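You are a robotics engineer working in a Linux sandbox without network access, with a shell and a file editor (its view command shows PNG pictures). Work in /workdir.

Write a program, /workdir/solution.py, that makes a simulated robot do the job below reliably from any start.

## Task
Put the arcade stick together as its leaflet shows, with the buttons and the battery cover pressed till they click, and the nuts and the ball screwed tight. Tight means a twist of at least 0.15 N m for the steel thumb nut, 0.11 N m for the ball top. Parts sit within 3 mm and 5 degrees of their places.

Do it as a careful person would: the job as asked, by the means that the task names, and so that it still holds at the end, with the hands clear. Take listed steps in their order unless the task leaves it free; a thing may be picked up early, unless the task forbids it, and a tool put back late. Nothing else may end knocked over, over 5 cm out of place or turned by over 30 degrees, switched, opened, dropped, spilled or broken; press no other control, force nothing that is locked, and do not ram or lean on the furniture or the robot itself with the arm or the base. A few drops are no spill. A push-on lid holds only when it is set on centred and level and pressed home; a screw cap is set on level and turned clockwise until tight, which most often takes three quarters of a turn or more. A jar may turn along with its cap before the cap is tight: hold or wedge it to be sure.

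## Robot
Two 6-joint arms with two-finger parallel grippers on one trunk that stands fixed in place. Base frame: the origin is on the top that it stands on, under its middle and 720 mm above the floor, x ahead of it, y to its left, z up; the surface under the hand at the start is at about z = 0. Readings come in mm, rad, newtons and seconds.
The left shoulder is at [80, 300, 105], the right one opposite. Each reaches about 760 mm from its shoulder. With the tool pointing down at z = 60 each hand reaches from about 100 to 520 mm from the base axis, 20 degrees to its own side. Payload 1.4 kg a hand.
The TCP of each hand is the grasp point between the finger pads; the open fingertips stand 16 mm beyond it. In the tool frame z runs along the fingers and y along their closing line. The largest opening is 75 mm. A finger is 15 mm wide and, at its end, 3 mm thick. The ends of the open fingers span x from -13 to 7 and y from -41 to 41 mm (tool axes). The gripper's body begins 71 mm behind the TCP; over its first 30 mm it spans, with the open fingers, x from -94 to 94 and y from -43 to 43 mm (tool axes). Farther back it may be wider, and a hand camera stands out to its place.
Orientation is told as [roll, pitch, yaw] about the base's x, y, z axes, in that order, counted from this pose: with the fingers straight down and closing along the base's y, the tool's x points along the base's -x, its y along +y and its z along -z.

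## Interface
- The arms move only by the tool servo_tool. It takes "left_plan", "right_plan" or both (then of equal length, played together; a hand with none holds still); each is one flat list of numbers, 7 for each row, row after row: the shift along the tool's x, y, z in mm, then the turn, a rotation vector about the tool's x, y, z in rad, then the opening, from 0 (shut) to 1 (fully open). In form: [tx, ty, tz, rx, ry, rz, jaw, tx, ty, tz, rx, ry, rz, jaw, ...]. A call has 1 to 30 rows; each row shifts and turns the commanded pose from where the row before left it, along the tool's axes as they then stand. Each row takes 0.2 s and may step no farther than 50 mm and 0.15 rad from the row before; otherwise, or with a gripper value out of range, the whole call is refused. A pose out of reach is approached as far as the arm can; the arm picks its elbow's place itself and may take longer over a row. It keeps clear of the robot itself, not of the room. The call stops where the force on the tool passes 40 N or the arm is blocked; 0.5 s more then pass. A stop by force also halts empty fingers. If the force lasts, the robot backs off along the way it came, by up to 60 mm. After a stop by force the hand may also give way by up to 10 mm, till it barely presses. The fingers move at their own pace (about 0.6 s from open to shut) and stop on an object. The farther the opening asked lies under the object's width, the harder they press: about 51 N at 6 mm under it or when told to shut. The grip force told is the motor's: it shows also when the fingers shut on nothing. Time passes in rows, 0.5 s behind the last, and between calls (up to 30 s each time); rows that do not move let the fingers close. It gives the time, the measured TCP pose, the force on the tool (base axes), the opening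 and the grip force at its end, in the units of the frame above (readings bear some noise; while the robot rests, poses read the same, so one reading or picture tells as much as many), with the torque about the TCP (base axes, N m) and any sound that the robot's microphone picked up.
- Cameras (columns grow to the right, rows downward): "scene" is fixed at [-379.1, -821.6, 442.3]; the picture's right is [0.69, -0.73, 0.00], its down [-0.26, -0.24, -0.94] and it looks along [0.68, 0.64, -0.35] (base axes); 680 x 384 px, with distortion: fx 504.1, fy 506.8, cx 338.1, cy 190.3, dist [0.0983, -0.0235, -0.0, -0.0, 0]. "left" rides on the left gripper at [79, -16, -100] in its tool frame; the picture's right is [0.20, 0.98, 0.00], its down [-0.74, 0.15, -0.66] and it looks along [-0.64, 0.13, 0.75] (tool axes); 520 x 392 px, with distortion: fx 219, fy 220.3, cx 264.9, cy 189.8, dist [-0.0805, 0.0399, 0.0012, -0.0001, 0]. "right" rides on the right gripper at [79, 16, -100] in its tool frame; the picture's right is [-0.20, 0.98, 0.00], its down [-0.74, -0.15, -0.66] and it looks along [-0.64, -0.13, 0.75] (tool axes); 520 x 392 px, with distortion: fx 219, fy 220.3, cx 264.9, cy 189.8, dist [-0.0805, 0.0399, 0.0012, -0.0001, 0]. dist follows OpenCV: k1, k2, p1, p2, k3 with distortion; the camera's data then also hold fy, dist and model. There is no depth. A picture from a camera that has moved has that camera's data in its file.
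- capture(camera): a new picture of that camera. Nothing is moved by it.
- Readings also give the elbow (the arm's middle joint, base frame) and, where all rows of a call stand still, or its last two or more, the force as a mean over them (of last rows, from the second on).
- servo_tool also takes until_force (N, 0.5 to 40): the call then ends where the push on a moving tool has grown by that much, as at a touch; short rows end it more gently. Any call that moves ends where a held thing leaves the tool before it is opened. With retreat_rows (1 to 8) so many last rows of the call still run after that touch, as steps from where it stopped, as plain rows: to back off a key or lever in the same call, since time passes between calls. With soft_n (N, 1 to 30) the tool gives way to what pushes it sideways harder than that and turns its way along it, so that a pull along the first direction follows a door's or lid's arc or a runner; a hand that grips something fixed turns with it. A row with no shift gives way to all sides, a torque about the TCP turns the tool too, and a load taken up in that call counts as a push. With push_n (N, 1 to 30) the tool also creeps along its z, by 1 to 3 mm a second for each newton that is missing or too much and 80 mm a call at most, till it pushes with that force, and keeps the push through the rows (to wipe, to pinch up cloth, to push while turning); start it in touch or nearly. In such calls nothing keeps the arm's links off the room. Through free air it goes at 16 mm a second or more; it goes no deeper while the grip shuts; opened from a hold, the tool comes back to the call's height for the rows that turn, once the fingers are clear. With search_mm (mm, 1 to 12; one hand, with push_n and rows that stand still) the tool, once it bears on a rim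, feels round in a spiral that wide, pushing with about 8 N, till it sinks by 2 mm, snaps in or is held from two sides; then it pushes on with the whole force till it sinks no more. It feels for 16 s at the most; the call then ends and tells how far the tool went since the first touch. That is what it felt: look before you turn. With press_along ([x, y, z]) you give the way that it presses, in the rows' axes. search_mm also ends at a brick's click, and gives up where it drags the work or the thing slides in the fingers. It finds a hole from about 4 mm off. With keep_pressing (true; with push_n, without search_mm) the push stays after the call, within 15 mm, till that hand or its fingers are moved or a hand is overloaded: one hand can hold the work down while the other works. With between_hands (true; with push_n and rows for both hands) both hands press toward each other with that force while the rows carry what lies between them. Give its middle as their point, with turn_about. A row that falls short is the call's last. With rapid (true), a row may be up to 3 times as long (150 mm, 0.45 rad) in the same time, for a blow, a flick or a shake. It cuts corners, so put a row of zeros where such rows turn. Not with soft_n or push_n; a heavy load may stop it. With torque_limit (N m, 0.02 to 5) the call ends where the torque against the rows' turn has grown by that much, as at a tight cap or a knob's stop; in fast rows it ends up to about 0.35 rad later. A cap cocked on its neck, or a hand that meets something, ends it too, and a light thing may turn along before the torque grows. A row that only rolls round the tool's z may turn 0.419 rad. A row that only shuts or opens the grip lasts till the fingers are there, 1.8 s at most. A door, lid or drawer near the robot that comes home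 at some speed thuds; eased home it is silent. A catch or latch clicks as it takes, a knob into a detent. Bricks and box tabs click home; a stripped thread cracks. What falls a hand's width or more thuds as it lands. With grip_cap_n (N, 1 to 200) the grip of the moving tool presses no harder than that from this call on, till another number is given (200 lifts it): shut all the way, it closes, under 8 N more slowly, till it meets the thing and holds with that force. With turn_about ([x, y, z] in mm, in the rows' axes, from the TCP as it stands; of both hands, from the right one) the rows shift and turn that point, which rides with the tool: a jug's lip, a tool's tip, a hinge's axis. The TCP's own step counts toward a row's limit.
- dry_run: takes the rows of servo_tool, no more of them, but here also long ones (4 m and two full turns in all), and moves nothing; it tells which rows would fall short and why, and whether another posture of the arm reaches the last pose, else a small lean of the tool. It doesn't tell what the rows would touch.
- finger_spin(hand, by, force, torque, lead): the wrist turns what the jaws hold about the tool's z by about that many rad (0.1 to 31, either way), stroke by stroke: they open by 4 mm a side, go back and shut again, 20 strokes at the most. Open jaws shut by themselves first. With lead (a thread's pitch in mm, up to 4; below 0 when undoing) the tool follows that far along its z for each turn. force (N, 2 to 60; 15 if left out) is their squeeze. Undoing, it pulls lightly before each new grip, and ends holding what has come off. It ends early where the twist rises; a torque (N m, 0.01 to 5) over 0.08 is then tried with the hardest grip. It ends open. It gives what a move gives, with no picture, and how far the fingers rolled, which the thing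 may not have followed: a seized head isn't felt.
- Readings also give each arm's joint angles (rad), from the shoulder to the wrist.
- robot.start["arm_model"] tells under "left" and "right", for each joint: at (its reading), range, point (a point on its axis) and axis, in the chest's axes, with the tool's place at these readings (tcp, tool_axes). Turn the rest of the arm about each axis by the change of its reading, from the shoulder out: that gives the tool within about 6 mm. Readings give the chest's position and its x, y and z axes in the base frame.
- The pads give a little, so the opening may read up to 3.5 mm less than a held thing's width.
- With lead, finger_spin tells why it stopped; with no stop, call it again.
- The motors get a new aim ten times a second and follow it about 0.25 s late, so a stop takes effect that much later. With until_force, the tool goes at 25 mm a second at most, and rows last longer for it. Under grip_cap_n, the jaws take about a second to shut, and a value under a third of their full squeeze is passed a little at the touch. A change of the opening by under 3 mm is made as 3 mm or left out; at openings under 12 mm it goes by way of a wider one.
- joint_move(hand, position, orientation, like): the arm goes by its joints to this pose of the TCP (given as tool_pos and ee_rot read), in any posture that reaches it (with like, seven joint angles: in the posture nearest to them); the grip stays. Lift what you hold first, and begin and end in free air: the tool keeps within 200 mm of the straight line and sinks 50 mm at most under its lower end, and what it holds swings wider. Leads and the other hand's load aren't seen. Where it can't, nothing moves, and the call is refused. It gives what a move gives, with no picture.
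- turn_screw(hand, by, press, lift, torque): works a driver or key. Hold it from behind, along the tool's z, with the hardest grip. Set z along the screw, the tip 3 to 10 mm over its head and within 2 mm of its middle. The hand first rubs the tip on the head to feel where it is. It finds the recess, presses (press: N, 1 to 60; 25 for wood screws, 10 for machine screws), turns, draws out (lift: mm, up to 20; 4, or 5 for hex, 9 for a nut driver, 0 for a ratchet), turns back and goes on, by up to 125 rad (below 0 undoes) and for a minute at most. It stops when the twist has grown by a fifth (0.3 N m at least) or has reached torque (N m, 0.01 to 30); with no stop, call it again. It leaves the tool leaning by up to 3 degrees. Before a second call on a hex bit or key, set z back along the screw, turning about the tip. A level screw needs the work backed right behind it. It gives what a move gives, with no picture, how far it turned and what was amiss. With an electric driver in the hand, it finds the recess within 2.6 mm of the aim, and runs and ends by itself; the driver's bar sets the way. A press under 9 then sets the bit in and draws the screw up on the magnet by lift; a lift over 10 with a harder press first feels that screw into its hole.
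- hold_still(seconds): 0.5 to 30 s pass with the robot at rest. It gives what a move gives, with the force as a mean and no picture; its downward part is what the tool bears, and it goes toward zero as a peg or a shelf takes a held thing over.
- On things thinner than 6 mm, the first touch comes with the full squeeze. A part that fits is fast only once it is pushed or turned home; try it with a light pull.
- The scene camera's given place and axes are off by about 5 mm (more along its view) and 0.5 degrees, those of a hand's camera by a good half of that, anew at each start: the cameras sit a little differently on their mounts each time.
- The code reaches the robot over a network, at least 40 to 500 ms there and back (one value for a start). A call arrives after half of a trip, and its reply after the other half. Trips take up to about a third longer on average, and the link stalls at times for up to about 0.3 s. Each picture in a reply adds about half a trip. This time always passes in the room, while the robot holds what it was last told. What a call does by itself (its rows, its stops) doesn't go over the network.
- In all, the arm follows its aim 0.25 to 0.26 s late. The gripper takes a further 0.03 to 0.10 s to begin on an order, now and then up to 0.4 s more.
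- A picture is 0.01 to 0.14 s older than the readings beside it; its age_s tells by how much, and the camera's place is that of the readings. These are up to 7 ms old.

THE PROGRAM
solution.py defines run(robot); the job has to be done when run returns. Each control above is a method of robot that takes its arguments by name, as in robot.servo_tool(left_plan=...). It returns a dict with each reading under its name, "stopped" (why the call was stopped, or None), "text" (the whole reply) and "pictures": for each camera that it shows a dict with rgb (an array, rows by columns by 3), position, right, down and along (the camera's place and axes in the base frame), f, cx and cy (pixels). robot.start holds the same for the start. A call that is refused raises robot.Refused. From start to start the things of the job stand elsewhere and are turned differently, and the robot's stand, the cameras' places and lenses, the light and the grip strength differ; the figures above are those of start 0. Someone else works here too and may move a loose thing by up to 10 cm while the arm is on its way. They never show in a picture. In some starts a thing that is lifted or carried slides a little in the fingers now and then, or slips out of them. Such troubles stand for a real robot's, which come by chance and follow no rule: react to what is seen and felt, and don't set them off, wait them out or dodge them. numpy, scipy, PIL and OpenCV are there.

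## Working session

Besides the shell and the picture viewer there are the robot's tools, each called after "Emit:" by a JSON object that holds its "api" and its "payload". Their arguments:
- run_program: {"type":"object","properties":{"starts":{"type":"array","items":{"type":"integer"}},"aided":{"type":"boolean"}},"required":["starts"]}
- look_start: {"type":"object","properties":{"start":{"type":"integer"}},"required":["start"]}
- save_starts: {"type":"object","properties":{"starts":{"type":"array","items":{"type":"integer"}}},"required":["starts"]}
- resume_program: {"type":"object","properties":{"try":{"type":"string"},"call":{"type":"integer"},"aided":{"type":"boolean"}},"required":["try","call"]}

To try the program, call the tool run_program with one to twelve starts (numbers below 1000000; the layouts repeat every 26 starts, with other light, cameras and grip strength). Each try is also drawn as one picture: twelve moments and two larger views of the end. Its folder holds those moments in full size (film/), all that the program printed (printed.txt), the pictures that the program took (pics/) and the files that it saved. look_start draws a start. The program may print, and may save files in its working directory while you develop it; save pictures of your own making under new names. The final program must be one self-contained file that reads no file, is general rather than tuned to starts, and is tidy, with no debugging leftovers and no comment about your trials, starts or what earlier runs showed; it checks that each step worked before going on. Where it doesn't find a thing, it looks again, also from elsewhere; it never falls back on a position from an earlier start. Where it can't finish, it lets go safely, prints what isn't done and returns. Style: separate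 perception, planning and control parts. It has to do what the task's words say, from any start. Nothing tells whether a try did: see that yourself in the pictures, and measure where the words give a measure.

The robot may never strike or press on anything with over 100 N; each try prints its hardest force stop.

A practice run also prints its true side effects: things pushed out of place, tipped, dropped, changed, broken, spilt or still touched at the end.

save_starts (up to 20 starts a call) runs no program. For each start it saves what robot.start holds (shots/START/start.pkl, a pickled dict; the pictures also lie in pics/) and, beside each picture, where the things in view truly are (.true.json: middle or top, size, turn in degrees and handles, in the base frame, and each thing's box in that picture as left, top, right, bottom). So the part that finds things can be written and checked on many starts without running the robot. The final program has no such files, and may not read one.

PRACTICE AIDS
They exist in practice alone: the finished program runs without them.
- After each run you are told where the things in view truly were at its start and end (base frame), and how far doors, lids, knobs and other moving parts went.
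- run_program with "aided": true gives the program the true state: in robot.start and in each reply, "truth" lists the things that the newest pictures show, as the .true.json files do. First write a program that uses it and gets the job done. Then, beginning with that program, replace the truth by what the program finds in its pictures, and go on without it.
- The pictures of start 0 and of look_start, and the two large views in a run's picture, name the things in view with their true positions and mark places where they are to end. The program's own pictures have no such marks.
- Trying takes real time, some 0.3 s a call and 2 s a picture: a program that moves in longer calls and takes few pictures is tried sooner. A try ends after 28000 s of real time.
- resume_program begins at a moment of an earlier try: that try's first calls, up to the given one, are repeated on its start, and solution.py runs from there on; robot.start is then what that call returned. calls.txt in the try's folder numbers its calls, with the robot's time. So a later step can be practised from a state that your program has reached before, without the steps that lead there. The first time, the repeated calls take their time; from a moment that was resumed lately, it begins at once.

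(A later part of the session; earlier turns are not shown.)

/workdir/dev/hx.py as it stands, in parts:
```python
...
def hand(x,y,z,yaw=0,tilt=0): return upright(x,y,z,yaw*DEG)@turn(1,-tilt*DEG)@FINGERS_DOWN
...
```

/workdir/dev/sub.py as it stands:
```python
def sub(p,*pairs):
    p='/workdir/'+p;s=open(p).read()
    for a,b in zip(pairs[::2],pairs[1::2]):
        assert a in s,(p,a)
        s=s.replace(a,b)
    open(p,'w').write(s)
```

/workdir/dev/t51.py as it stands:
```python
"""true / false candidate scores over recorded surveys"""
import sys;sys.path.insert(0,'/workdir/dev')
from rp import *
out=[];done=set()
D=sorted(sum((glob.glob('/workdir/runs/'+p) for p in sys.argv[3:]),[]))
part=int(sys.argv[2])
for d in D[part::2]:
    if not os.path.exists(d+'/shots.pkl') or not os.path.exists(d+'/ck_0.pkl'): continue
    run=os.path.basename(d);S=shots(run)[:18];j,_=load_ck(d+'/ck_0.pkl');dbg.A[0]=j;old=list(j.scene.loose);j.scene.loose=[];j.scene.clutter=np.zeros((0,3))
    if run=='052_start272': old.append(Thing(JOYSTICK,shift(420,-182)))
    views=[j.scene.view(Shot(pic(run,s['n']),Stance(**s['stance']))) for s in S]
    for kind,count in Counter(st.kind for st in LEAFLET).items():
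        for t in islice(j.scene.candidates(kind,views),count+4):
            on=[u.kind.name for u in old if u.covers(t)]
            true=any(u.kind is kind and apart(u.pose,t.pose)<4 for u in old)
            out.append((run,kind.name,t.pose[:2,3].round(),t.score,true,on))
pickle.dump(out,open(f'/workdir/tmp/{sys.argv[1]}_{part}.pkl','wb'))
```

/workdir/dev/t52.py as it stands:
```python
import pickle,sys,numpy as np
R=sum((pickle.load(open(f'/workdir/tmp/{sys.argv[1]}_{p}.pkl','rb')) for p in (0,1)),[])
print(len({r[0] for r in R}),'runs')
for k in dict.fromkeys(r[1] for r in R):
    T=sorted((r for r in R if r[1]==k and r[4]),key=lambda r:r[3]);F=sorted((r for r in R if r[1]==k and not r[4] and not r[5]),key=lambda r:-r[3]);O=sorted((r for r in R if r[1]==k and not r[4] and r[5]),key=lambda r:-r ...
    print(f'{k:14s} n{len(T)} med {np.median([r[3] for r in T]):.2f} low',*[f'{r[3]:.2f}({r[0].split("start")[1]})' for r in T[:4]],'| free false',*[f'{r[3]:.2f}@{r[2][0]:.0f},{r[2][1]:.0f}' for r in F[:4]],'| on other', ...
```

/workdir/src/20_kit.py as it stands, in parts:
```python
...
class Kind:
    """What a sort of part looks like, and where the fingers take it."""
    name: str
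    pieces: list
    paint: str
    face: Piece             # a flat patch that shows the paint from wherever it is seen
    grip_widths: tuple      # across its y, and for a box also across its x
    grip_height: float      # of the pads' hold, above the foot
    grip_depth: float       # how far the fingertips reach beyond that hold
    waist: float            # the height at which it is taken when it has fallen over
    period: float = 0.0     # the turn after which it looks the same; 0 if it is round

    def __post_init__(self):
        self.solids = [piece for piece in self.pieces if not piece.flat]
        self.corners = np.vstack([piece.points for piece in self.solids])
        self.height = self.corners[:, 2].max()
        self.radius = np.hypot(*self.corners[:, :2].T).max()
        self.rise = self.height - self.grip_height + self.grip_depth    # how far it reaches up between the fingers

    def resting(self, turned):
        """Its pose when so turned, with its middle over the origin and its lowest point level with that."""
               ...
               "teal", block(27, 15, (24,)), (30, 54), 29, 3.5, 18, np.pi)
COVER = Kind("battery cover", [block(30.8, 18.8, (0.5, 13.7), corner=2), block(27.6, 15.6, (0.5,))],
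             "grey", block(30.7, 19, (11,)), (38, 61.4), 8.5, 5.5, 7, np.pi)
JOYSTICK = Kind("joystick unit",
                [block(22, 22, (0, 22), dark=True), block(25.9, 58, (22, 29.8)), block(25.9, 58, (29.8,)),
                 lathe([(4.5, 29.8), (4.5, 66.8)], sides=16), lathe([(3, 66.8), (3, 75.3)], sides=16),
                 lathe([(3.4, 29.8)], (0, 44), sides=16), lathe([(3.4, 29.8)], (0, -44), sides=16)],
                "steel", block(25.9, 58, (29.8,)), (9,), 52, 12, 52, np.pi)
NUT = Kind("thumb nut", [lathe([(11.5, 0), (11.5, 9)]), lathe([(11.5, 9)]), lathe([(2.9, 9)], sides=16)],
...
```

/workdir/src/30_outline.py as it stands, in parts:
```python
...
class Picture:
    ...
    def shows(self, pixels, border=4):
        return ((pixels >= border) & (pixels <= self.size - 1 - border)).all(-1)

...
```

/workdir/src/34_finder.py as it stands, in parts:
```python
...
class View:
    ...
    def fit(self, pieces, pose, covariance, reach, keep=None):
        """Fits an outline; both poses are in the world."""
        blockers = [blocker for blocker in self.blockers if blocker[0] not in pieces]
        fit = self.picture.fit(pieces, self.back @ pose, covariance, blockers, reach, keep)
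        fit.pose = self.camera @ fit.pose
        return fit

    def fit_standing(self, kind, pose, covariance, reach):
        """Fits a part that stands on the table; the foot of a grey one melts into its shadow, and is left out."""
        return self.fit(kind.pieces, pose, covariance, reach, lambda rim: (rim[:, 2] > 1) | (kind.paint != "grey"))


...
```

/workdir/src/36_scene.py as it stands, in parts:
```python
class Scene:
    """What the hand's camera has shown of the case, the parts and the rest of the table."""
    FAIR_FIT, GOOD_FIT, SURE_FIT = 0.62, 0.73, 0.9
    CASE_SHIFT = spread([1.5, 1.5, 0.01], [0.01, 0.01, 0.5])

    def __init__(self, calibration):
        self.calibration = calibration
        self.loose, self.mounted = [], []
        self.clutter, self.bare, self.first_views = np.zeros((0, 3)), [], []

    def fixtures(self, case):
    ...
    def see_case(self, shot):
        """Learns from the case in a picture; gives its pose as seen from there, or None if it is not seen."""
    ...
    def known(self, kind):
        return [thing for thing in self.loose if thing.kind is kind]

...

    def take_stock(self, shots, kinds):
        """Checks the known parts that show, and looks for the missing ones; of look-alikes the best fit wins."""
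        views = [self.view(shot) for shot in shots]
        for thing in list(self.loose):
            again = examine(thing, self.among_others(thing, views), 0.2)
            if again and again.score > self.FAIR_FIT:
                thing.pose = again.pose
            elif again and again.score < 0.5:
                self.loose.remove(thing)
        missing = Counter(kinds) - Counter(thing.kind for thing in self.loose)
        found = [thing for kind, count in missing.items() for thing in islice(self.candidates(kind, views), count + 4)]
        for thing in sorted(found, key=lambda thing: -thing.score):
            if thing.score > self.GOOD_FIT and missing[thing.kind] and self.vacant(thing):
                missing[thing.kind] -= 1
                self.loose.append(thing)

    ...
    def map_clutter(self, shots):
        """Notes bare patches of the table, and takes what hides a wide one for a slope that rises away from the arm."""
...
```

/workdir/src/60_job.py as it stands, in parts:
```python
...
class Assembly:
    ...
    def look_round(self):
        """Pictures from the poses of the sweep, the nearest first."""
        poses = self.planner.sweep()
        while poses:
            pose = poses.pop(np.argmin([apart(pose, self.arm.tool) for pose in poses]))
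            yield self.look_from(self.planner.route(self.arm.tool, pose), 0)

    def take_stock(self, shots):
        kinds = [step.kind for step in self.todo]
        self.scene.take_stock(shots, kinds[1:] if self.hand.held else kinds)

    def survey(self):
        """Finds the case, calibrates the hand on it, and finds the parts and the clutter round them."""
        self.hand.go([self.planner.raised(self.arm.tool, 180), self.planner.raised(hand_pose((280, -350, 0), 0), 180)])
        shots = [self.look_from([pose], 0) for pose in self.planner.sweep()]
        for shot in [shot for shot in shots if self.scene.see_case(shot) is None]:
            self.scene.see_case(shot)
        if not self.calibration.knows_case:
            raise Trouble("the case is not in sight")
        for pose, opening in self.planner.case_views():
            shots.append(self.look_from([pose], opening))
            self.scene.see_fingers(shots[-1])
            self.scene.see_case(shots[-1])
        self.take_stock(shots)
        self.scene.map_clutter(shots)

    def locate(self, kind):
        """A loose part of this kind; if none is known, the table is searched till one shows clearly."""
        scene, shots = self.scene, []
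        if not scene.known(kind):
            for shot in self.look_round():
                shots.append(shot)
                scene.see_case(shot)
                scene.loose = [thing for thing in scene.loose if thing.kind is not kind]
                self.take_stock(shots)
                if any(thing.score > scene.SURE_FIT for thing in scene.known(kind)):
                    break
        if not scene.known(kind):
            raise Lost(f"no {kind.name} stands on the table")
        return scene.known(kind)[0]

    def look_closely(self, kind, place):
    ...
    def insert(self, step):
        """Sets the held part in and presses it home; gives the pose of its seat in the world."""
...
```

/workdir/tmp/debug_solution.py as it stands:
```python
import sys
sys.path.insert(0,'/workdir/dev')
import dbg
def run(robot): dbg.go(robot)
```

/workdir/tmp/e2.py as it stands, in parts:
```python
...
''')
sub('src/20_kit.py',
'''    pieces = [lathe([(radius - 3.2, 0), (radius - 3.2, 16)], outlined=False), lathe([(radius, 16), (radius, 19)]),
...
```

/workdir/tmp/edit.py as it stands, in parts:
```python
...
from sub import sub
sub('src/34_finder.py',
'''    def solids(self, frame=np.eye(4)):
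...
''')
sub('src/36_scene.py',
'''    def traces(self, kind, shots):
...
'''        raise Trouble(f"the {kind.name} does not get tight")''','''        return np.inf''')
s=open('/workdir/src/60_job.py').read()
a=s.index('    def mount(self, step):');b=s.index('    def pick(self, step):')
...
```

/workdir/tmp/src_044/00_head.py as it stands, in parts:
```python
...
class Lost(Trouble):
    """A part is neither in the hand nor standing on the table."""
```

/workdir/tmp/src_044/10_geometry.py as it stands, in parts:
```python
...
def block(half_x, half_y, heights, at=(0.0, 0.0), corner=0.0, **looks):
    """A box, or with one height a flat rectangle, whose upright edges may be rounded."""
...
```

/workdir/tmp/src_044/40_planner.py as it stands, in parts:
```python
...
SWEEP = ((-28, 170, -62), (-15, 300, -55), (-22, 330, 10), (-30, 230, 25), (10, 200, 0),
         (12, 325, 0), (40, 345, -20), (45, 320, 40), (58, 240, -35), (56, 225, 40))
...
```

```bash
cd /workdir; python - <<'E'
import sys;sys.path.insert(0,'dev')
from sub import sub
sub('src/20_kit.py','''    period: float = 0.0     # the turn after which it looks the same; 0 if it is round
''','''    period: float = 0.0     # the turn after which it looks the same; 0 if it is round
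    shade: float = -1.0     # the height up to which its outline melts into its shadow on the table
''','''COVER = Kind("battery cover", [block(30.8, 18.8, (0.5, 13.7), corner=2), block(27.6, 15.6, (0.5,))],
             "grey", block(30.7, 19, (11,)), (38, 61.4), 8.5, 5.5, 7, np.pi)''','''COVER = Kind("battery cover", [block(30.5, 19, (0.3, 13.7), corner=2), block(27.6, 15.6, (0.3,))],
             "grey", block(30.7, 19, (11,)), (38, 61.4), 8.5, 5.5, 7, np.pi, 1)''',
'''(9,), 52, 12, 52, np.pi)''','''(9,), 52, 12, 52, np.pi, 28)''')
sub('src/34_finder.py','''        """Fits a part that stands on the table; the foot of a grey one melts into its shadow, and is left out."""
        return self.fit(kind.pieces, pose, covariance, reach, lambda rim: (rim[:, 2] > 1) | (kind.paint != "grey"))''','''        return self.fit(kind.pieces, pose, covariance, reach, lambda rim: rim[:, 2] > kind.shade)''')
sub('src/36_scene.py','FAIR_FIT, GOOD_FIT, SURE_FIT = 0.62, 0.73, 0.9','FAIR_FIT, GOOD_FIT, SURE_FIT = 0.62, 0.73, 0.85',
'''    def take_stock(self, shots, kinds):
        """Checks the known parts that show, and looks for the missing ones; of look-alikes the best fit wins."""
''','''    def take_stock(self, shots, kinds, least):
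        """Checks the known parts that show, and looks for missing ones that fit at least so well.

        Of look-alikes the best fit wins. The joystick unit comes first, as its plate's ends look like the cover."""
''','''        for thing in sorted(found, key=lambda thing: -thing.score):
            if thing.score > self.GOOD_FIT and''','''        for thing in sorted(found, key=lambda thing: (thing.kind is not JOYSTICK, -thing.score)):
            if thing.score > least and''')
sub('src/60_job.py','''    def take_stock(self, shots):
        kinds = [step.kind for step in self.todo]
        self.scene.take_stock(shots, kinds[1:] if self.hand.held else kinds)
''','''    def take_stock(self, shots, whole_table=False):
        """Only where the pictures show the whole table will the best of the lesser fits do."""
        kinds, least = [step.kind for step in self.todo], Scene.FAIR_FIT if whole_table else Scene.SURE_FIT
        self.scene.take_stock(shots, kinds[1:] if self.hand.held else kinds, least)
''','''        self.take_stock(shots)
        self.scene.map_clutter(shots)''','''        self.take_stock(shots, whole_table=True)
        self.scene.map_clutter(shots)''',
'''        """A loose part of this kind; if none is known, the table is searched till one shows clearly."""
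        scene, shots = self.scene, []
        if not scene.known(kind):
            for shot in self.look_round():
                shots.append(shot)
                scene.see_case(shot)
                scene.loose = [thing for thing in scene.loose if thing.kind is not kind]
                self.take_stock(shots)
                if any(thing.score > scene.SURE_FIT for thing in scene.known(kind)):
                    break
        if not scene.known(kind):
            raise Lost(f"no {kind.name} stands on the table")
        return scene.known(kind)[0]
''','''        """A loose part of this kind; if none is known, the table is searched till one shows."""
        shots, search = [], self.look_round()
        while not self.scene.known(kind):
            if len(shots) == len(SWEEP):
                raise Lost(f"no {kind.name} stands on the table")
            shots.append(next(search))
            self.scene.see_case(shots[-1])
            self.take_stock(shots, whole_table=len(shots) == len(SWEEP))
        return self.scene.known(kind)[0]
''')
E
cd dev; export OMP_NUM_THREADS=1; time (python t51.py b 0 '052_*' '045_*' '037_*' '035_*' & python t51.py b 1 '052_*' '045_*' '037_*' '035_*'; wait); python t52.py b;  python - <<'E'
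import pickle
R=sum((pickle.load(open(f'/workdir/tmp/b_{p}.pkl','rb')) for p in (0,1)),[])
M=[]
for run in {r[0] for r in R}:
    for pair in (('red button','ball top'),):
        T=[r[3] for r in R if r[0]==run and r[4] and r[1] in pair];P=[r[3] for r in R if r[0]==run and not r[4] and r[1] in pair and r[5] and r[5][0] in pair]
        if T and P: M.append((round(max(T)-max(P),2),run,[round(float(t),2) for t in T],[round(float(t),2) for t in P]))
print(*sorted(M)[:5],sep='\n')
E
```

```text
46 runs
battery pack   n45 med 0.97 low 0.74(44) 0.83(52) 0.86(123) 0.88(128) | free false 0.99@102,-422 0.39@125,-455 0.39@110,-409 | on other 0.31batter
battery cover  n46 med 0.98 low 0.92(74) 0.93(118) 0.95(44) 0.95(300) | free false 0.77@-4,-34 0.71@495,-156 0.68@29,14 0.68@28,13 | on other 0.94joysti 0.89joysti
white button   n92 med 0.99 low 0.95(35) 0.95(299) 0.95(211) 0.95(56) | free false 0.52@316,-570 0.51@397,164 0.51@316,160 0.51@326,173 | on other 0.54thumb  0.53thumb 
green button   n46 med 0.92 low 0.81(266) 0.85(32) 0.85(71) 0.86(299) | free false 0.44@339,-573 0.39@340,-572 0.38@316,-580 0.36@327,-574 | on other
yellow button  n46 med 0.94 low 0.88(300) 0.89(272) 0.89(31) 0.90(123) | free false 0.42@173,-579 0.29@192,-580 0.27@192,-598 0.26@183,-597 | on other
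red button     n46 med 0.88 low 0.78(272) 0.80(65) 0.83(74) 0.83(29) | free false 0.65@434,159 0.64@417,154 0.62@411,155 0.61@421,156 | on other 0.84ball t 0.84ball t
purple button  n46 med 0.97 low 0.92(65) 0.93(37) 0.94(300) 0.94(74) | free false 0.48@561,-315 0.36@509,-359 0.35@574,-368 | on other
orange button  n46 med 0.94 low 0.78(120) 0.83(42) 0.86(211) 0.86(29) | free false | on other
blue button    n46 med 0.99 low 0.89(299) 0.92(65) 0.94(72) 0.95(266) | free false 0.54@576,-337 0.54@576,-337 0.50@562,-284 | on other
joystick unit  n46 med 0.96 low 0.87(272) 0.91(123) 0.91(54) 0.92(128) | free false 0.48@500,-109 0.47@487,-125 0.47@350,142 0.47@1,-595 | on other 0.43joysti 0.42joysti
thumb nut      n92 med 0.96 low 0.90(272) 0.90(123) 0.90(35) 0.91(245) | free false 0.51@485,-8 0.40@12,-570 0.37@1,-563 0.36@63,-572 | on other 0.57white  0.54white 
shaft sleeve   n46 med 0.96 low 0.75(272) 0.83(44) 0.84(123) 0.86(128) | free false 0.54@583,-278 0.45@604,-256 0.44@426,157 0.42@421,158 | on other 0.49ball t 0.47ball t
dust washer    n45 med 0.98 low 0.89(263) 0.89(29) 0.92(128) 0.92(211) | free false 0.92@97,-32 0.47@337,-588 0.46@531,-181 0.43@662,-318 | on other 0.40batter 0.35batter
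ball top       n46 med 0.99 low 0.84(272) 0.86(35) 0.86(60) 0.91(31) | free false 0.41@431,157 0.37@403,163 0.36@430,168 0.33@404,165 | on other 0.90red bu 0.85red bu
(np.float64(0.1), '035_start50', [0.93, 1.0], [0.69, 0.9])
(np.float64(0.13), '035_start31', [0.84, 0.91], [0.77, 0.73])
(np.float64(0.13), '035_start44', [0.9, 0.94], [0.8, 0.75])
(np.float64(0.14), '045_start123', [0.85, 0.92], [0.78, 0.73])
(np.float64(0.14), '045_start128', [0.9, 0.97], [0.72, 0.83])
real	6m16.502s
user	11m14.827s
sys	0m2.150s
```

```bash
cd /workdir; cp -r src tmp/src_053; cp tmp/debug_solution.py solution.py
```

```text
(no output)
```

Emit:
{"api": "run_program", "payload": {"starts": [272,231,250,220,204,241,311,312,273,309,306,255], "aided": true}}

```text
start 272: the program ran to its end; ended at 1781 s after 1172 calls; force stops 0; side effects: none; picture: runs/053_start272/film.png
truly, at the start (base frame, mm): arcade stick case middle [275.0, -202.0, 32.0], turned -95.0 degrees; joystick unit middle [418.0, -188.0, 38.0], turned -2.0 degrees; shaft sleeve middle [421.0, -104.0, 17.0], turned -81.0 degrees; dust washer middle [234.0, -14.0, 6.0], turned -105.0 degrees; battery pack middle [125.0, -371.0, 17.0], turned -103.0 degrees; battery cover middle [207.0, -424.0, 7.0], turned -82.0 degrees; white arcade button middle [367.0, -405.0, 14.0], turned -100.0 degrees; white arcade button middle [358.0, -536.0, 14.0], turned -95.0 degrees; red arcade button middle [269.0, -392.0, 14.0], turned -70.0 degrees; yellow arcade button middle [350.0, -463.0, 14.0], turned -87.0 degrees; green arcade button middle [438.0, -306.0, 14.0], turned -102.0 degrees; blue arcade button middle [264.0, -492.0, 14.0], turned -99.0 degrees; orange arcade button middle [449.0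, -387.0, 14.0], turned -85.0 degrees; purple arcade button middle [496.0, -460.0, 14.0], turned -70.0 degrees; steel thumb nut middle [289.0, 31.0, 5.0], turned -100.0 degrees; steel thumb nut middle [354.0, 6.0, 5.0], turned -119.0 degrees
truly, at the end (base frame, mm): arcade stick case middle [275.0, -202.0, 32.0], turned -95.0 degrees; joystick unit middle [274.0, -114.0, 62.0], turned 85.0 degrees; shaft sleeve middle [275.0, -114.0, 71.0], turned -72.0 degrees; dust washer middle [276.0, -114.0, 60.0], turned -125.0 degrees; battery cover middle [335.0, -193.0, 53.0], turned 85.0 degrees; white arcade button middle [329.0, -313.0, 45.0], turned -89.0 degrees; white arcade button middle [333.0, -269.0, 45.0], turned -54.0 degrees; red arcade button middle [276.0, -206.0, 45.0], turned -44.0 degrees; yellow arcade button middle [281.0, -255.0, 45.0], turned -62.0 degrees; green arcade button middle [275.0, -302.0, 45.0], turned -105.0 degrees; blue arcade button middle [223.0, -198.0, 45.0], turned -43.0 degrees; orange arcade button middle [227.0, -246.0, 45.0], turned -29.0 degrees; purple arcade button middle [221.0, -294.0, 45.0], turned -74.0 degrees; steel thumb nut middle [230.0, -110.0, 58.0], turned -124.0 degrees; steel thumb nut middle [318.0, -117.0, 58.0], turned 146.0 degrees; ball top middle [274.0, -114.0, 106.0], turned -56.0 degrees
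The arcade stick is put together.
clock 1780.6 calls 1172

start 231: the program ran to its end; ended at 1662 s after 1015 calls; force stops 0; side effects: none; picture: runs/053_start231/film.png
truly, at the start (base frame, mm): arcade stick case middle [248.0, -191.0, 32.0], turned -92.0 degrees; joystick unit middle [392.0, -172.0, 38.0], turned 2.0 degrees; shaft sleeve middle [272.0, -13.0, 17.0], turned -91.0 degrees; battery pack middle [162.0, -509.0, 17.0], turned -78.0 degrees; battery cover middle [219.0, -456.0, 7.0], turned -90.0 degrees; white arcade button middle [224.0, -523.0, 14.0], turned -98.0 degrees; white arcade button middle [342.0, -520.0, 14.0], turned -75.0 degrees; red arcade button middle [405.0, -306.0, 14.0], turned -112.0 degrees; yellow arcade button middle [355.0, -449.0, 14.0], turned -87.0 degrees; green arcade button middle [243.0, -377.0, 14.0], turned -71.0 degrees; blue arcade button middle [328.0, -386.0, 14.0], turned -103.0 degrees; orange arcade button middle [392.0, -368.0, 14.0], turned -88.0 degrees; purple arcade button middle [447.0, -394.0, 14.0], turned -83.0 degrees; ball top middle [401.0, -28.0, 16.0], turned -109.0 degrees; cover plate middle [408.0, 350.0, 7.0], turned -90.0 degrees; switchboard base middle [303.0, 350.0, 37.0], turned -90.0 degrees
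truly, at the end (base frame, mm): arcade stick case middle [248.0, -190.0, 32.0], turned -92.0 degrees; joystick unit middle [243.0, -102.0, 62.0], turned 87.0 degrees; shaft sleeve middle [244.0, -102.0, 71.0], turned -102.0 degrees; dust washer middle [245.0, -101.0, 60.0], turned -106.0 degrees; battery cover middle [308.0, -178.0, 53.0], turned 88.0 degrees; white arcade button middle [309.0, -254.0, 45.0], turned -39.0 degrees; white arcade button middle [308.0, -298.0, 45.0], turned -46.0 degrees; red arcade button middle [250.0, -195.0, 45.0], turned -98.0 degrees; yellow arcade button middle [257.0, -243.0, 45.0], turned -59.0 degrees; green arcade button middle [253.0, -291.0, 45.0], turned -58.0 degrees; blue arcade button middle [196.0, -189.0, 45.0], turned -29.0 degrees; orange arcade button middle [203.0, -237.0, 45.0], turned -75.0 degrees; purple arcade button middle [199.0, -285.0, 45.0], turned -54.0 degrees; steel thumb nut middle [199.0, -101.0, 58.0], turned -49.0 degrees; steel thumb nut middle [287.0, -104.0, 58.0], turned -70.0 degrees; ball top middle [243.0, -102.0, 106.0], turned -95.0 degrees
The arcade stick is put together.
clock 1662.2 calls 1015

start 250: the program ran to its end; ended at 1750 s after 1192 calls; force stops 0; side effects: none; picture: runs/053_start250/film.png
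truly, at the start (base frame, mm): arcade stick case middle [305.0, -206.0, 32.0], turned -85.0 degrees; joystick unit middle [492.0, -185.0, 38.0], turned -1.0 degrees; shaft sleeve middle [319.0, -4.0, 17.0], turned -101.0 degrees; dust washer middle [212.0, -14.0, 6.0], turned -102.0 degrees; battery pack middle [147.0, -399.0, 17.0], turned -71.0 degrees; battery cover middle [263.0, -411.0, 7.0], turned -69.0 degrees; white arcade button middle [474.0, -509.0, 14.0], turned -94.0 degrees; white arcade button middle [367.0, -526.0, 14.0], turned -72.0 degrees; red arcade button middle [331.0, -393.0, 14.0], turned -82.0 degrees; yellow arcade button middle [389.0, -457.0, 14.0], turned -86.0 degrees; green arcade button middle [401.0, -390.0, 14.0], turned -108.0 degrees; blue arcade button middle [308.0, -485.0, 14.0], turned -85.0 degrees; orange arcade button middle [456.0, -282.0, 14.0], turned -81.0 degrees; purple arcade button middle [477.0, -427.0, 14.0], turned -54.0 degrees; steel thumb nut middle [282.0, 42.0, 5.0], turned -67.0 degrees; steel thumb nut middle [468.0, -91.0, 5.0], turned -113.0 degrees
truly, at the end (base frame, mm): arcade stick case middle [304.0, -206.0, 32.0], turned -85.0 degrees; joystick unit middle [289.0, -119.0, 62.0], turned 94.0 degrees; shaft sleeve middle [289.0, -119.0, 71.0], turned -112.0 degrees; dust washer middle [289.0, -119.0, 60.0], turned -112.0 degrees; battery cover middle [362.0, -187.0, 53.0], turned 95.0 degrees; white arcade button middle [376.0, -306.0, 45.0], turned -59.0 degrees; white arcade button middle [372.0, -262.0, 45.0], turned -38.0 degrees; red arcade button middle [307.0, -210.0, 45.0], turned -47.0 degrees; yellow arcade button middle [319.0, -257.0, 45.0], turned -51.0 degrees; green arcade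 button middle [321.0, -305.0, 45.0], turned -88.0 degrees; blue arcade button middle [253.0, -210.0, 45.0], turned -36.0 degrees; orange arcade button middle [265.0, -257.0, 45.0], turned -77.0 degrees; purple arcade button middle [266.0, -305.0, 45.0], turned -36.0 degrees; steel thumb nut middle [333.0, -115.0, 58.0], turned -108.0 degrees; steel thumb nut middle [245.0, -122.0, 58.0], turned -135.0 degrees; ball top middle [289.0, -119.0, 106.0], turned 116.0 degrees
The arcade stick is put together.
clock 1749.6 calls 1192

start 220: the program ran to its end; ended at 1742 s after 1155 calls; force stops 0; side effects: none; picture: runs/053_start220/film.png
truly, at the start (base frame, mm): arcade stick case middle [275.0, -202.0, 32.0], turned -95.0 degrees; joystick unit middle [418.0, -188.0, 38.0], turned -2.0 degrees; shaft sleeve middle [421.0, -104.0, 17.0], turned -81.0 degrees; dust washer middle [234.0, -14.0, 6.0], turned -105.0 degrees; battery pack middle [125.0, -371.0, 17.0], turned -103.0 degrees; battery cover middle [207.0, -424.0, 7.0], turned -82.0 degrees; white arcade button middle [358.0, -536.0, 14.0], turned -95.0 degrees; red arcade button middle [269.0, -392.0, 14.0], turned -70.0 degrees; yellow arcade button middle [350.0, -463.0, 14.0], turned -87.0 degrees; green arcade button middle [438.0, -306.0, 14.0], turned -102.0 degrees; blue arcade button middle [264.0, -492.0, 14.0], turned -99.0 degrees; orange arcade button middle [449.0, -387.0, 14.0], turned -85.0 degrees; purple arcade button middle [496.0, -460.0, 14.0], turned -70.0 degrees; steel thumb nut middle [289.0, 31.0, 5.0], turned -100.0 degrees; steel thumb nut middle [354.0, 6.0, 5.0], turned -119.0 degrees; ball top middle [411.0, -33.0, 16.0], turned -96.0 degrees
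truly, at the end (base frame, mm): arcade stick case middle [275.0, -202.0, 32.0], turned -95.0 degrees; joystick unit middle [274.0, -114.0, 62.0], turned 84.0 degrees; shaft sleeve middle [275.0, -114.0, 71.0], turned -40.0 degrees; dust washer middle [275.0, -113.0, 60.0], turned -124.0 degrees; battery cover middle [335.0, -193.0, 53.0], turned 85.0 degrees; white arcade button middle [333.0, -269.0, 45.0], turned -74.0 degrees; white arcade button middle [329.0, -313.0, 45.0], turned -69.0 degrees; red arcade button middle [276.0, -206.0, 45.0], turned -44.0 degrees; yellow arcade button middle [281.0, -255.0, 45.0], turned -61.0 degrees; green arcade button middle [275.0, -302.0, 45.0], turned -105.0 degrees; blue arcade button middle [223.0, -198.0, 45.0], turned -43.0 degrees; orange arcade button middle [227.0, -246.0, 45.0], turned -29.0 degrees; purple arcade button middle [221.0, -294.0, 45.0], turned -78.0 degrees; steel thumb nut middle [230.0, -110.0, 58.0], turned 161.0 degrees; steel thumb nut middle [318.0, -117.0, 58.0], turned -165.0 degrees; ball top middle [274.0, -114.0, 106.0], turned -56.0 degrees
The arcade stick is put together.
clock 1742.0 calls 1155

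start 204: the program ran to its end; ended at 1614 s after 1086 calls; force stops 0; side effects: none; picture: runs/053_start204/film.png
truly, at the start (base frame, mm): arcade stick case middle [248.0, -209.0, 32.0], turned -90.0 degrees; joystick unit middle [424.0, -159.0, 38.0], turned -15.0 degrees; shaft sleeve middle [225.0, -11.0, 17.0], turned -83.0 degrees; dust washer middle [271.0, 31.0, 6.0], turned -91.0 degrees; battery pack middle [197.0, -502.0, 17.0], turned -106.0 degrees; battery cover middle [189.0, -409.0, 7.0], turned -105.0 degrees; white arcade button middle [398.0, -469.0, 14.0], turned -99.0 degrees; white arcade button middle [375.0, -517.0, 14.0], turned -80.0 degrees; red arcade button middle [275.0, -386.0, 14.0], turned -86.0 degrees; yellow arcade button middle [339.0, -441.0, 14.0], turned -92.0 degrees; green arcade button middle [418.0, -322.0, 14.0], turned -111.0 degrees; blue arcade button middle [261.0, -488.0, 14.0], turned -83.0 degrees; orange arcade button middle [425.0, -397.0, 14.0], turned -101.0 degrees; purple arcade button middle [338.0, -387.0, 14.0], turned -78.0 degrees; steel thumb nut middle [186.0, 41.0, 5.0], turned -62.0 degrees; yellow mister bottle middle [142.0, -642.0, 46.0], turned -99.0 degrees
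truly, at the end (base frame, mm): arcade stick case middle [248.0, -209.0, 32.0], turned -90.0 degrees; joystick unit middle [240.0, -120.0, 62.0], turned 90.0 degrees; battery cover middle [307.0, -195.0, 53.0], turned 90.0 degrees; white arcade button middle [310.0, -271.0, 45.0], turned -68.0 degrees; white arcade button middle [310.0, -315.0, 45.0], turned -49.0 degrees; red arcade button middle [250.0, -213.0, 45.0], turned 4.0 degrees; yellow arcade button middle [257.0, -261.0, 45.0], turned -62.0 degrees; green arcade button middle [255.0, -309.0, 45.0], turned -156.0 degrees; orange arcade button middle [203.0, -257.0, 45.0], turned -71.0 degrees; purple arcade button middle [201.0, -305.0, 45.0], turned -93.0 degrees; cover plate middle [408.0, 350.0, 7.0], turned -90.0 degrees; switchboard base middle [303.0, 350.0, 37.0], turned -90.0 degrees; red indicator module middle [398.0, 145.0, 19.0], turned -90.0 degrees; rocker module middle [318.0, 145.0, 19.0], turned -90.0 degrees; switchboard leaflet middle [569.0, 420.0, 133.0], turned -90.0 degrees; grid frame middle [203.0, 350.0, 4.0], turned -90.0 degrees
The arcade stick is put together.
clock 1614.0 calls 1086

start 241: the program ran to its end; ended at 1814 s after 1287 calls; force stops 0; side effects: none; picture: runs/053_start241/film.png
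truly, at the start (base frame, mm): arcade stick case middle [296.0, -213.0, 32.0], turned -95.0 degrees; joystick unit middle [467.0, -208.0, 38.0], turned 20.0 degrees; shaft sleeve middle [421.0, 0.0, 17.0], turned -91.0 degrees; dust washer middle [217.0, -23.0, 6.0], turned -94.0 degrees; battery pack middle [197.0, -503.0, 17.0], turned -63.0 degrees; battery cover middle [264.0, -426.0, 7.0], turned -91.0 degrees; white arcade button middle [499.0, -491.0, 14.0], turned -79.0 degrees; white arcade button middle [360.0, -533.0, 14.0], turned -99.0 degrees; red arcade button middle [317.0, -388.0, 14.0], turned -90.0 degrees; yellow arcade button middle [400.0, -463.0, 14.0], turned -87.0 degrees; green arcade button middle [449.0, -329.0, 14.0], turned -68.0 degrees; blue arcade button middle [322.0, -443.0, 14.0], turned -73.0 degrees; orange arcade button middle [437.0, -395.0, 14.0], turned -81.0 degrees; purple arcade button middle [379.0, -411.0, 14.0], turned -81.0 degrees; steel thumb nut middle [288.0, 60.0, 5.0], turned -89.0 degrees; steel thumb nut middle [478.0, 6.0, 5.0], turned -65.0 degrees
truly, at the end (base frame, mm): arcade stick case middle [295.0, -212.0, 32.0], turned -95.0 degrees; joystick unit middle [295.0, -124.0, 62.0], turned 84.0 degrees; shaft sleeve middle [295.0, -125.0, 71.0], turned 137.0 degrees; dust washer middle [296.0, -126.0, 60.0], turned -115.0 degrees; battery cover middle [355.0, -204.0, 53.0], turned 85.0 degrees; white arcade button middle [349.0, -323.0, 45.0], turned -55.0 degrees; white arcade button middle [353.0, -280.0, 45.0], turned -45.0 degrees; red arcade button middle [297.0, -217.0, 45.0], turned -81.0 degrees; yellow arcade button middle [301.0, -265.0, 45.0], turned -63.0 degrees; green arcade button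 middle [295.0, -313.0, 45.0], turned -74.0 degrees; blue arcade button middle [244.0, -208.0, 45.0], turned -34.0 degrees; orange arcade button middle [247.0, -257.0, 45.0], turned -72.0 degrees; purple arcade button middle [241.0, -304.0, 45.0], turned -73.0 degrees; steel thumb nut middle [339.0, -128.0, 58.0], turned -168.0 degrees; steel thumb nut middle [251.0, -120.0, 58.0], turned -57.0 degrees; ball top middle [295.0, -124.0, 106.0], turned -43.0 degrees
Trying again: the battery pack slipped out of the fingers.
Trying again: the battery pack is not in sight.
The arcade stick is put together.
clock 1814.0 calls 1287

start 311: the program ran to its end; ended at 1550 s after 1074 calls; force stops 0; side effects: none; picture: runs/053_start311/film.png
truly, at the start (base frame, mm): arcade stick case middle [267.0, -204.0, 32.0], turned -93.0 degrees; joystick unit middle [428.0, -206.0, 38.0], turned 1.0 degrees; shaft sleeve middle [273.0, -14.0, 17.0], turned -89.0 degrees; dust washer middle [211.0, 2.0, 6.0], turned -104.0 degrees; battery pack middle [227.0, -509.0, 17.0], turned -80.0 degrees; battery cover middle [219.0, -393.0, 7.0], turned -77.0 degrees; white arcade button middle [294.0, -521.0, 14.0], turned -81.0 degrees; white arcade button middle [346.0, -530.0, 14.0], turned -89.0 degrees; red arcade button middle [291.0, -389.0, 14.0], turned -100.0 degrees; yellow arcade button middle [334.0, -463.0, 14.0], turned -90.0 degrees; green arcade button middle [356.0, -390.0, 14.0], turned -91.0 degrees; blue arcade button middle [280.0, -452.0, 14.0], turned -87.0 degrees; orange arcade button middle [444.0, -376.0, 14.0], turned -82.0 degrees; purple arcade button middle [430.0, -433.0, 14.0], turned -89.0 degrees; steel thumb nut middle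 [255.0, 71.0, 5.0], turned -128.0 degrees; steel thumb nut middle [448.0, 43.0, 5.0], turned -63.0 degrees
truly, at the end (base frame, mm): arcade stick case middle [267.0, -204.0, 32.0], turned -93.0 degrees; joystick unit middle [262.0, -115.0, 62.0], turned 88.0 degrees; dust washer middle [261.0, -116.0, 60.0], turned -122.0 degrees; battery cover middle [326.0, -193.0, 53.0], turned 88.0 degrees; white arcade button middle [327.0, -269.0, 45.0], turned -23.0 degrees; white arcade button middle [325.0, -313.0, 45.0], turned -44.0 degrees; red arcade button middle [268.0, -208.0, 45.0], turned -72.0 degrees; yellow arcade button middle [274.0, -256.0, 45.0], turned -64.0 degrees; green arcade button middle [270.0, -304.0, 45.0], turned -80.0 degrees; blue arcade button middle [215.0, -202.0, 45.0], turned -15.0 degrees; orange arcade button middle [221.0, -250.0, 45.0], turned -9.0 degrees; purple arcade button middle [216.0, -298.0, 45.0], turned -93.0 degrees; steel thumb nut middle [306.0, -118.0, 58.0], turned 159.0 degrees; steel thumb nut middle [219.0, -114.0, 58.0], turned 89.0 degrees; ball top middle [262.0, -115.0, 106.0], turned -171.0 degrees; cover plate middle [408.0, 350.0, 7.0], turned -90.0 degrees
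The arcade stick is put together.
clock 1549.7 calls 1074

start 312: the program ran to its end; ended at 12388 s after 7396 calls; force stops 5, the hardest at 43 N; side effects: none; picture: runs/053_start312/film.png
truly, at the start (base frame, mm): arcade stick case middle [242.0, -205.0, 32.0], turned -84.0 degrees; joystick unit middle [412.0, -234.0, 38.0], turned -28.0 degrees; shaft sleeve middle [405.0, -120.0, 17.0], turned -68.0 degrees; dust washer middle [250.0, -5.0, 6.0], turned -71.0 degrees; battery pack middle [122.0, -494.0, 17.0], turned -125.0 degrees; battery cover middle [224.0, -448.0, 7.0], turned -80.0 degrees; white arcade button middle [320.0, -514.0, 14.0], turned -89.0 degrees; white arcade button middle [475.0, -505.0, 14.0], turned -83.0 degrees; red arcade button middle [290.0, -395.0, 14.0], turned -93.0 degrees; yellow arcade button middle [359.0, -459.0, 14.0], turned -94.0 degrees; green arcade button middle [356.0, -404.0, 14.0], turned -78.0 degrees; blue arcade button middle [299.0, -460.0, 14.0], turned -95.0 degrees; orange arcade button middle [436.0, -333.0, 14.0], turned -101.0 degrees; purple arcade button middle [435.0, -412.0, 14.0], turned -69.0 degrees; steel thumb nut middle [293.0, 62.0, 5.0], turned -61.0 degrees; steel thumb nut middle [228.0, 64.0, 5.0], turned -93.0 degrees
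truly, at the end (base frame, mm): arcade stick case middle [238.0, -202.0, 32.0], turned -86.0 degrees; joystick unit middle [225.0, -115.0, 62.0], turned 94.0 degrees; shaft sleeve middle [224.0, -115.0, 71.0], turned -49.0 degrees; dust washer middle [225.0, -115.0, 60.0], turned -82.0 degrees; battery pack middle [195.0, -541.0, 15.0], turned -84.0 degrees; battery cover middle [212.0, -425.0, 7.0], turned -61.0 degrees; white arcade button middle [302.0, -515.0, 14.0], turned -78.0 degrees; white arcade button middle [549.0, -492.0, 14.0], turned -81.0 degrees; red arcade button middle [332.0, -422.0, 16.0], turned 20.0 degrees; yellow arcade button middle [237.0, -464.0, 14.0], turned -135.0 degrees; blue arcade button middle [186.0, -206.0, 45.0], turned -78.0 degrees; orange arcade button middle [294.0, -351.0, 14.0], turned 130.0 degrees; purple arcade button middle [258.0, -353.0, 14.0], turned -57.0 degrees; steel thumb nut middle [180.0, -118.0, 58.0], turned -37.0 degrees; steel thumb nut middle [268.0, -112.0, 58.0], turned -132.0 degrees; ball top middle [225.0, -115.0, 106.0], turned -150.0 degrees
n: the green button could not be picked up.
Trying again: the green button could not be picked up.
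Trying again: no green button stands on the table.
Trying again: the arm was stopped (stopped in row 8 (right hand): the force on the tool passed its limit at 40 N (the readings are from after the stop); the commanded pose is now the measured one).
GAVEUP the green button could not be set in
Trying again: no yellow button stands on the table.
Trying again: no yellow button stands on the table.
Trying again: no yellow button stands on the table.
Trying again: the yellow button could not be picked up.
Trying again: the yellow button could not be picked up.
Trying again: the yellow button could not be picked up.
GAVEUP the yellow button could not be set in
Trying again: no red button stands on the table.
Trying again: the arm was stopped (something is in the way).
Trying again: no red button stands on the table.
Trying again: the arm was stopped (something is in the way).
Trying again: no red button stands on the table.
Trying again: the arm was stopped (something is in the way).
GAVEUP the red button could not be set in
Trying again: the purple button could not be picked up.
Trying again: the arm was stopped (something is in the way).
Trying again: the purple button could not be picked up.
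Trying again: the purple button could not be picked up.
Trying again: the arm was stopped (something is in the way).
Trying again: the arm was stopped (something is in the way).
GAVEUP the purple button could not be set in
Trying again: the arm was stopped (out of reach).
Trying again: the arm was stopped (something is in the way).
Trying again: the arm was stopped (stopped in row 2 (right hand): the force on the tool passed its limit at 42 N (the readings are from after the stop); the commanded pose is now the measured one).
Trying again: the arm was stopped (stopped in row 2 (right hand): the force on the tool passed its limit at 43 N (the readings are from after the stop); the commanded pose is now the measured one).
Trying again: the orange button could not be picked up.
Trying again: the orange button could not be picked up.
GAVEUP the orange button could not be set in
Trying again: the arm was stopped (stopped in row 6 (right hand): the force on the tool passed its limit at 41 N (the readings are from after the stop); the commanded pose is now the measured one).
Trying again: no blue button stands on the table.
The arcade stick is put together.
clock 12387.5 calls 7396

start 273: the program ran to its end; ended at 1974 s after 1172 calls; force stops 0; side effects: none; picture: runs/053_start273/film.png
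truly, at the start (base frame, mm): arcade stick case middle [335.0, -155.0, 32.0], turned -90.0 degrees; joystick unit middle [486.0, -133.0, 38.0], turned 3.0 degrees; shaft sleeve middle [496.0, -13.0, 17.0], turned -75.0 degrees; dust washer middle [195.0, 40.0, 6.0], turned -115.0 degrees; battery pack middle [248.0, -454.0, 17.0], turned -109.0 degrees; battery cover middle [182.0, -280.0, 7.0], turned -116.0 degrees; white arcade button middle [274.0, -352.0, 14.0], turned -103.0 degrees; white arcade button middle [303.0, -429.0, 14.0], turned -80.0 degrees; red arcade button middle [332.0, -341.0, 14.0], turned -68.0 degrees; yellow arcade button middle [410.0, -405.0, 14.0], turned -95.0 degrees; green arcade button middle [490.0, -231.0, 14.0], turned -70.0 degrees; blue arcade button middle [399.0, -345.0, 14.0], turned -71.0 degrees; orange arcade button middle [475.0, -327.0, 14.0], turned -88.0 degrees; purple arcade button middle [485.0, -404.0, 14.0], turned -99.0 degrees; steel thumb nut middle [390.0, 101.0, 5.0], turned -109.0 degrees; ball top middle [480.0, 43.0, 16.0], turned -91.0 degrees
truly, at the end (base frame, mm): arcade stick case middle [335.0, -155.0, 32.0], turned -90.0 degrees; joystick unit middle [327.0, -67.0, 62.0], turned 90.0 degrees; shaft sleeve middle [327.0, -67.0, 71.0], turned -58.0 degrees; dust washer middle [327.0, -67.0, 60.0], turned -145.0 degrees; battery cover middle [394.0, -141.0, 53.0], turned -90.0 degrees; white arcade button middle [398.0, -261.0, 45.0], turned -73.0 degrees; white arcade button middle [398.0, -217.0, 45.0], turned -35.0 degrees; red arcade button middle [337.0, -159.0, 45.0], turned -39.0 degrees; yellow arcade button middle [345.0, -207.0, 45.0], turned -81.0 degrees; green arcade button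 middle [343.0, -255.0, 45.0], turned -116.0 degrees; blue arcade button middle [283.0, -155.0, 45.0], turned -41.0 degrees; orange arcade button middle [291.0, -203.0, 45.0], turned 16.0 degrees; purple arcade button middle [289.0, -251.0, 45.0], turned -69.0 degrees; steel thumb nut middle [371.0, -67.0, 58.0], turned 170.0 degrees; steel thumb nut middle [283.0, -67.0, 58.0], turned 177.0 degrees; ball top middle [327.0, -67.0, 106.0], turned -106.0 degrees
The arcade stick is put together.
clock 1973.5 calls 1172

start 309: the program ran to its end; ended at 2075 s after 1290 calls; force stops 0; side effects: none; picture: runs/053_start309/film.png
truly, at the start (base frame, mm): arcade stick case middle [248.0, -191.0, 32.0], turned -92.0 degrees; joystick unit middle [392.0, -172.0, 38.0], turned 2.0 degrees; shaft sleeve middle [272.0, -13.0, 17.0], turned -91.0 degrees; dust washer middle [223.0, -15.0, 6.0], turned -90.0 degrees; battery cover middle [219.0, -456.0, 7.0], turned -90.0 degrees; white arcade button middle [342.0, -520.0, 14.0], turned -75.0 degrees; red arcade button middle [405.0, -306.0, 14.0], turned -112.0 degrees; yellow arcade button middle [355.0, -449.0, 14.0], turned -87.0 degrees; green arcade button middle [243.0, -377.0, 14.0], turned -71.0 degrees; blue arcade button middle [328.0, -386.0, 14.0], turned -103.0 degrees; orange arcade button middle [392.0, -368.0, 14.0], turned -88.0 degrees; purple arcade button middle [447.0, -394.0, 14.0], turned -83.0 degrees; steel thumb nut middle [215.0, 38.0, 5.0], turned -102.0 degrees; steel thumb nut middle [308.0, 30.0, 5.0], turned -83.0 degrees; ball top middle [401.0, -28.0, 16.0], turned -109.0 degrees; cover plate middle [408.0, 350.0, 7.0], turned -90.0 degrees
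truly, at the end (base frame, mm): arcade stick case middle [248.0, -190.0, 32.0], turned -92.0 degrees; joystick unit middle [243.0, -102.0, 62.0], turned 87.0 degrees; shaft sleeve middle [244.0, -102.0, 71.0], turned -79.0 degrees; dust washer middle [244.0, -102.0, 60.0], turned -106.0 degrees; battery cover middle [308.0, -178.0, 53.0], turned 88.0 degrees; white arcade button middle [310.0, -254.0, 45.0], turned -39.0 degrees; white arcade button middle [308.0, -298.0, 45.0], turned -47.0 degrees; red arcade button middle [250.0, -195.0, 45.0], turned -98.0 degrees; yellow arcade button middle [257.0, -243.0, 45.0], turned -59.0 degrees; green arcade button middle [253.0, -291.0, 45.0], turned -58.0 degrees; blue arcade button middle [196.0, -189.0, 45.0], turned -29.0 degrees; orange arcade button middle [203.0, -237.0, 45.0], turned -75.0 degrees; purple arcade button middle [200.0, -285.0, 45.0], turned -54.0 degrees; steel thumb nut middle [199.0, -101.0, 58.0], turned -105.0 degrees; steel thumb nut middle [287.0, -104.0, 58.0], turned -100.0 degrees; ball top middle [243.0, -102.0, 106.0], turned -80.0 degrees
Trying again: the battery cover does not go in.
The arcade stick is put together.
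clock 2074.6 calls 1290

start 306: the program ran to its end; ended at 1512 s after 1037 calls; force stops 0; side effects: none; picture: runs/053_start306/film.png
truly, at the start (base frame, mm): arcade stick case middle [243.0, -205.0, 32.0], turned -92.0 degrees; joystick unit middle [389.0, -185.0, 38.0], turned -10.0 degrees; shaft sleeve middle [311.0, -10.0, 17.0], turned -79.0 degrees; battery pack middle [133.0, -448.0, 17.0], turned -78.0 degrees; battery cover middle [215.0, -429.0, 7.0], turned -90.0 degrees; white arcade button middle [298.0, -517.0, 14.0], turned -70.0 degrees; white arcade button middle [399.0, -525.0, 14.0], turned -73.0 degrees; red arcade button middle [293.0, -393.0, 14.0], turned -103.0 degrees; yellow arcade button middle [409.0, -333.0, 14.0], turned -56.0 degrees; green arcade button middle [357.0, -401.0, 14.0], turned -99.0 degrees; blue arcade button middle [344.0, -461.0, 14.0], turned -68.0 degrees; orange arcade button middle [428.0, -399.0, 14.0], turned -94.0 degrees; purple arcade button middle [413.0, -455.0, 14.0], turned -90.0 degrees; steel thumb nut middle [413.0, -11.0, 5.0], turned -122.0 degrees; ball top middle [413.0, -75.0, 16.0], turned -117.0 degrees; cover plate middle [408.0, 350.0, 7.0], turned -90.0 degrees
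truly, at the end (base frame, mm): arcade stick case middle [242.0, -206.0, 32.0], turned -91.0 degrees; joystick unit middle [236.0, -117.0, 62.0], turned 87.0 degrees; shaft sleeve middle [237.0, -117.0, 71.0], turned -89.0 degrees; dust washer middle [237.0, -116.0, 60.0], turned -123.0 degrees; battery cover middle [302.0, -193.0, 53.0], turned 89.0 degrees; white arcade button middle [304.0, -269.0, 45.0], turned -11.0 degrees; white arcade button middle [303.0, -313.0, 45.0], turned -45.0 degrees; red arcade button middle [244.0, -210.0, 45.0], turned -74.0 degrees; yellow arcade button middle [251.0, -258.0, 45.0], turned -57.0 degrees; green arcade button middle [248.0, -306.0, 45.0], turned -85.0 degrees; blue arcade button middle [190.0, -204.0, 45.0], turned -24.0 degrees; orange arcade button middle [197.0, -253.0, 45.0], turned -50.0 degrees; purple arcade button middle [194.0, -301.0, 45.0], turned -92.0 degrees; steel thumb nut middle [193.0, -116.0, 58.0], turned -123.0 degrees; steel thumb nut middle [281.0, -119.0, 58.0], turned -103.0 degrees; ball top middle [236.0, -117.0, 106.0], turned -104.0 degrees
The arcade stick is put together.
clock 1512.3 calls 1037

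start 255: the program ran to its end; ended at 1742 s after 1264 calls; force stops 0; side effects: none; picture: runs/053_start255/film.png
truly, at the start (base frame, mm): arcade stick case middle [252.0, -199.0, 32.0], turned -86.0 degrees; joystick unit middle [430.0, -118.0, 38.0], turned 2.0 degrees; shaft sleeve middle [255.0, -27.0, 17.0], turned -111.0 degrees; dust washer middle [175.0, -11.0, 6.0], turned -74.0 degrees; battery pack middle [96.0, -468.0, 17.0], turned -63.0 degrees; battery cover middle [224.0, -397.0, 7.0], turned -99.0 degrees; white arcade button middle [281.0, -472.0, 14.0], turned -89.0 degrees; white arcade button middle [344.0, -535.0, 14.0], turned -92.0 degrees; red arcade button middle [283.0, -391.0, 14.0], turned -90.0 degrees; yellow arcade button middle [344.0, -461.0, 14.0], turned -98.0 degrees; green arcade button middle [415.0, -323.0, 14.0], turned -58.0 degrees; blue arcade button middle [352.0, -389.0, 14.0], turned -91.0 degrees; orange arcade button middle [408.0, -392.0, 14.0], turned -94.0 degrees; purple arcade button middle [452.0, -490.0, 14.0], turned -77.0 degrees; steel thumb nut middle [240.0, 63.0, 5.0], turned -85.0 degrees; steel thumb nut middle [319.0, 86.0, 5.0], turned -64.0 degrees
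truly, at the end (base frame, mm): arcade stick case middle [252.0, -199.0, 32.0], turned -86.0 degrees; joystick unit middle [237.0, -111.0, 62.0], turned 94.0 degrees; shaft sleeve middle [238.0, -111.0, 71.0], turned -138.0 degrees; dust washer middle [238.0, -112.0, 60.0], turned -99.0 degrees; battery cover middle [310.0, -181.0, 53.0], turned -86.0 degrees; white arcade button middle [319.0, -256.0, 45.0], turned -40.0 degrees; white arcade button middle [323.0, -300.0, 45.0], turned -43.0 degrees; red arcade button middle [254.0, -203.0, 45.0], turned -42.0 degrees; yellow arcade button middle [266.0, -250.0, 45.0], turned -63.0 degrees; green arcade button middle [267.0, -298.0, 45.0], turned -55.0 degrees; blue arcade button middle [200.0, -203.0, 45.0], turned -57.0 degrees; orange arcade button middle [212.0, -250.0, 45.0], turned -106.0 degrees; purple arcade button middle [213.0, -298.0, 45.0], turned -88.0 degrees; steel thumb nut middle [194.0, -115.0, 58.0], turned -173.0 degrees; steel thumb nut middle [282.0, -109.0, 58.0], turned 39.0 degrees; ball top middle [237.0, -111.0, 106.0], turned -55.0 degrees
Trying again: the battery cover does not go in.
The arcade stick is put together.
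clock 1742.1 calls 1264
```

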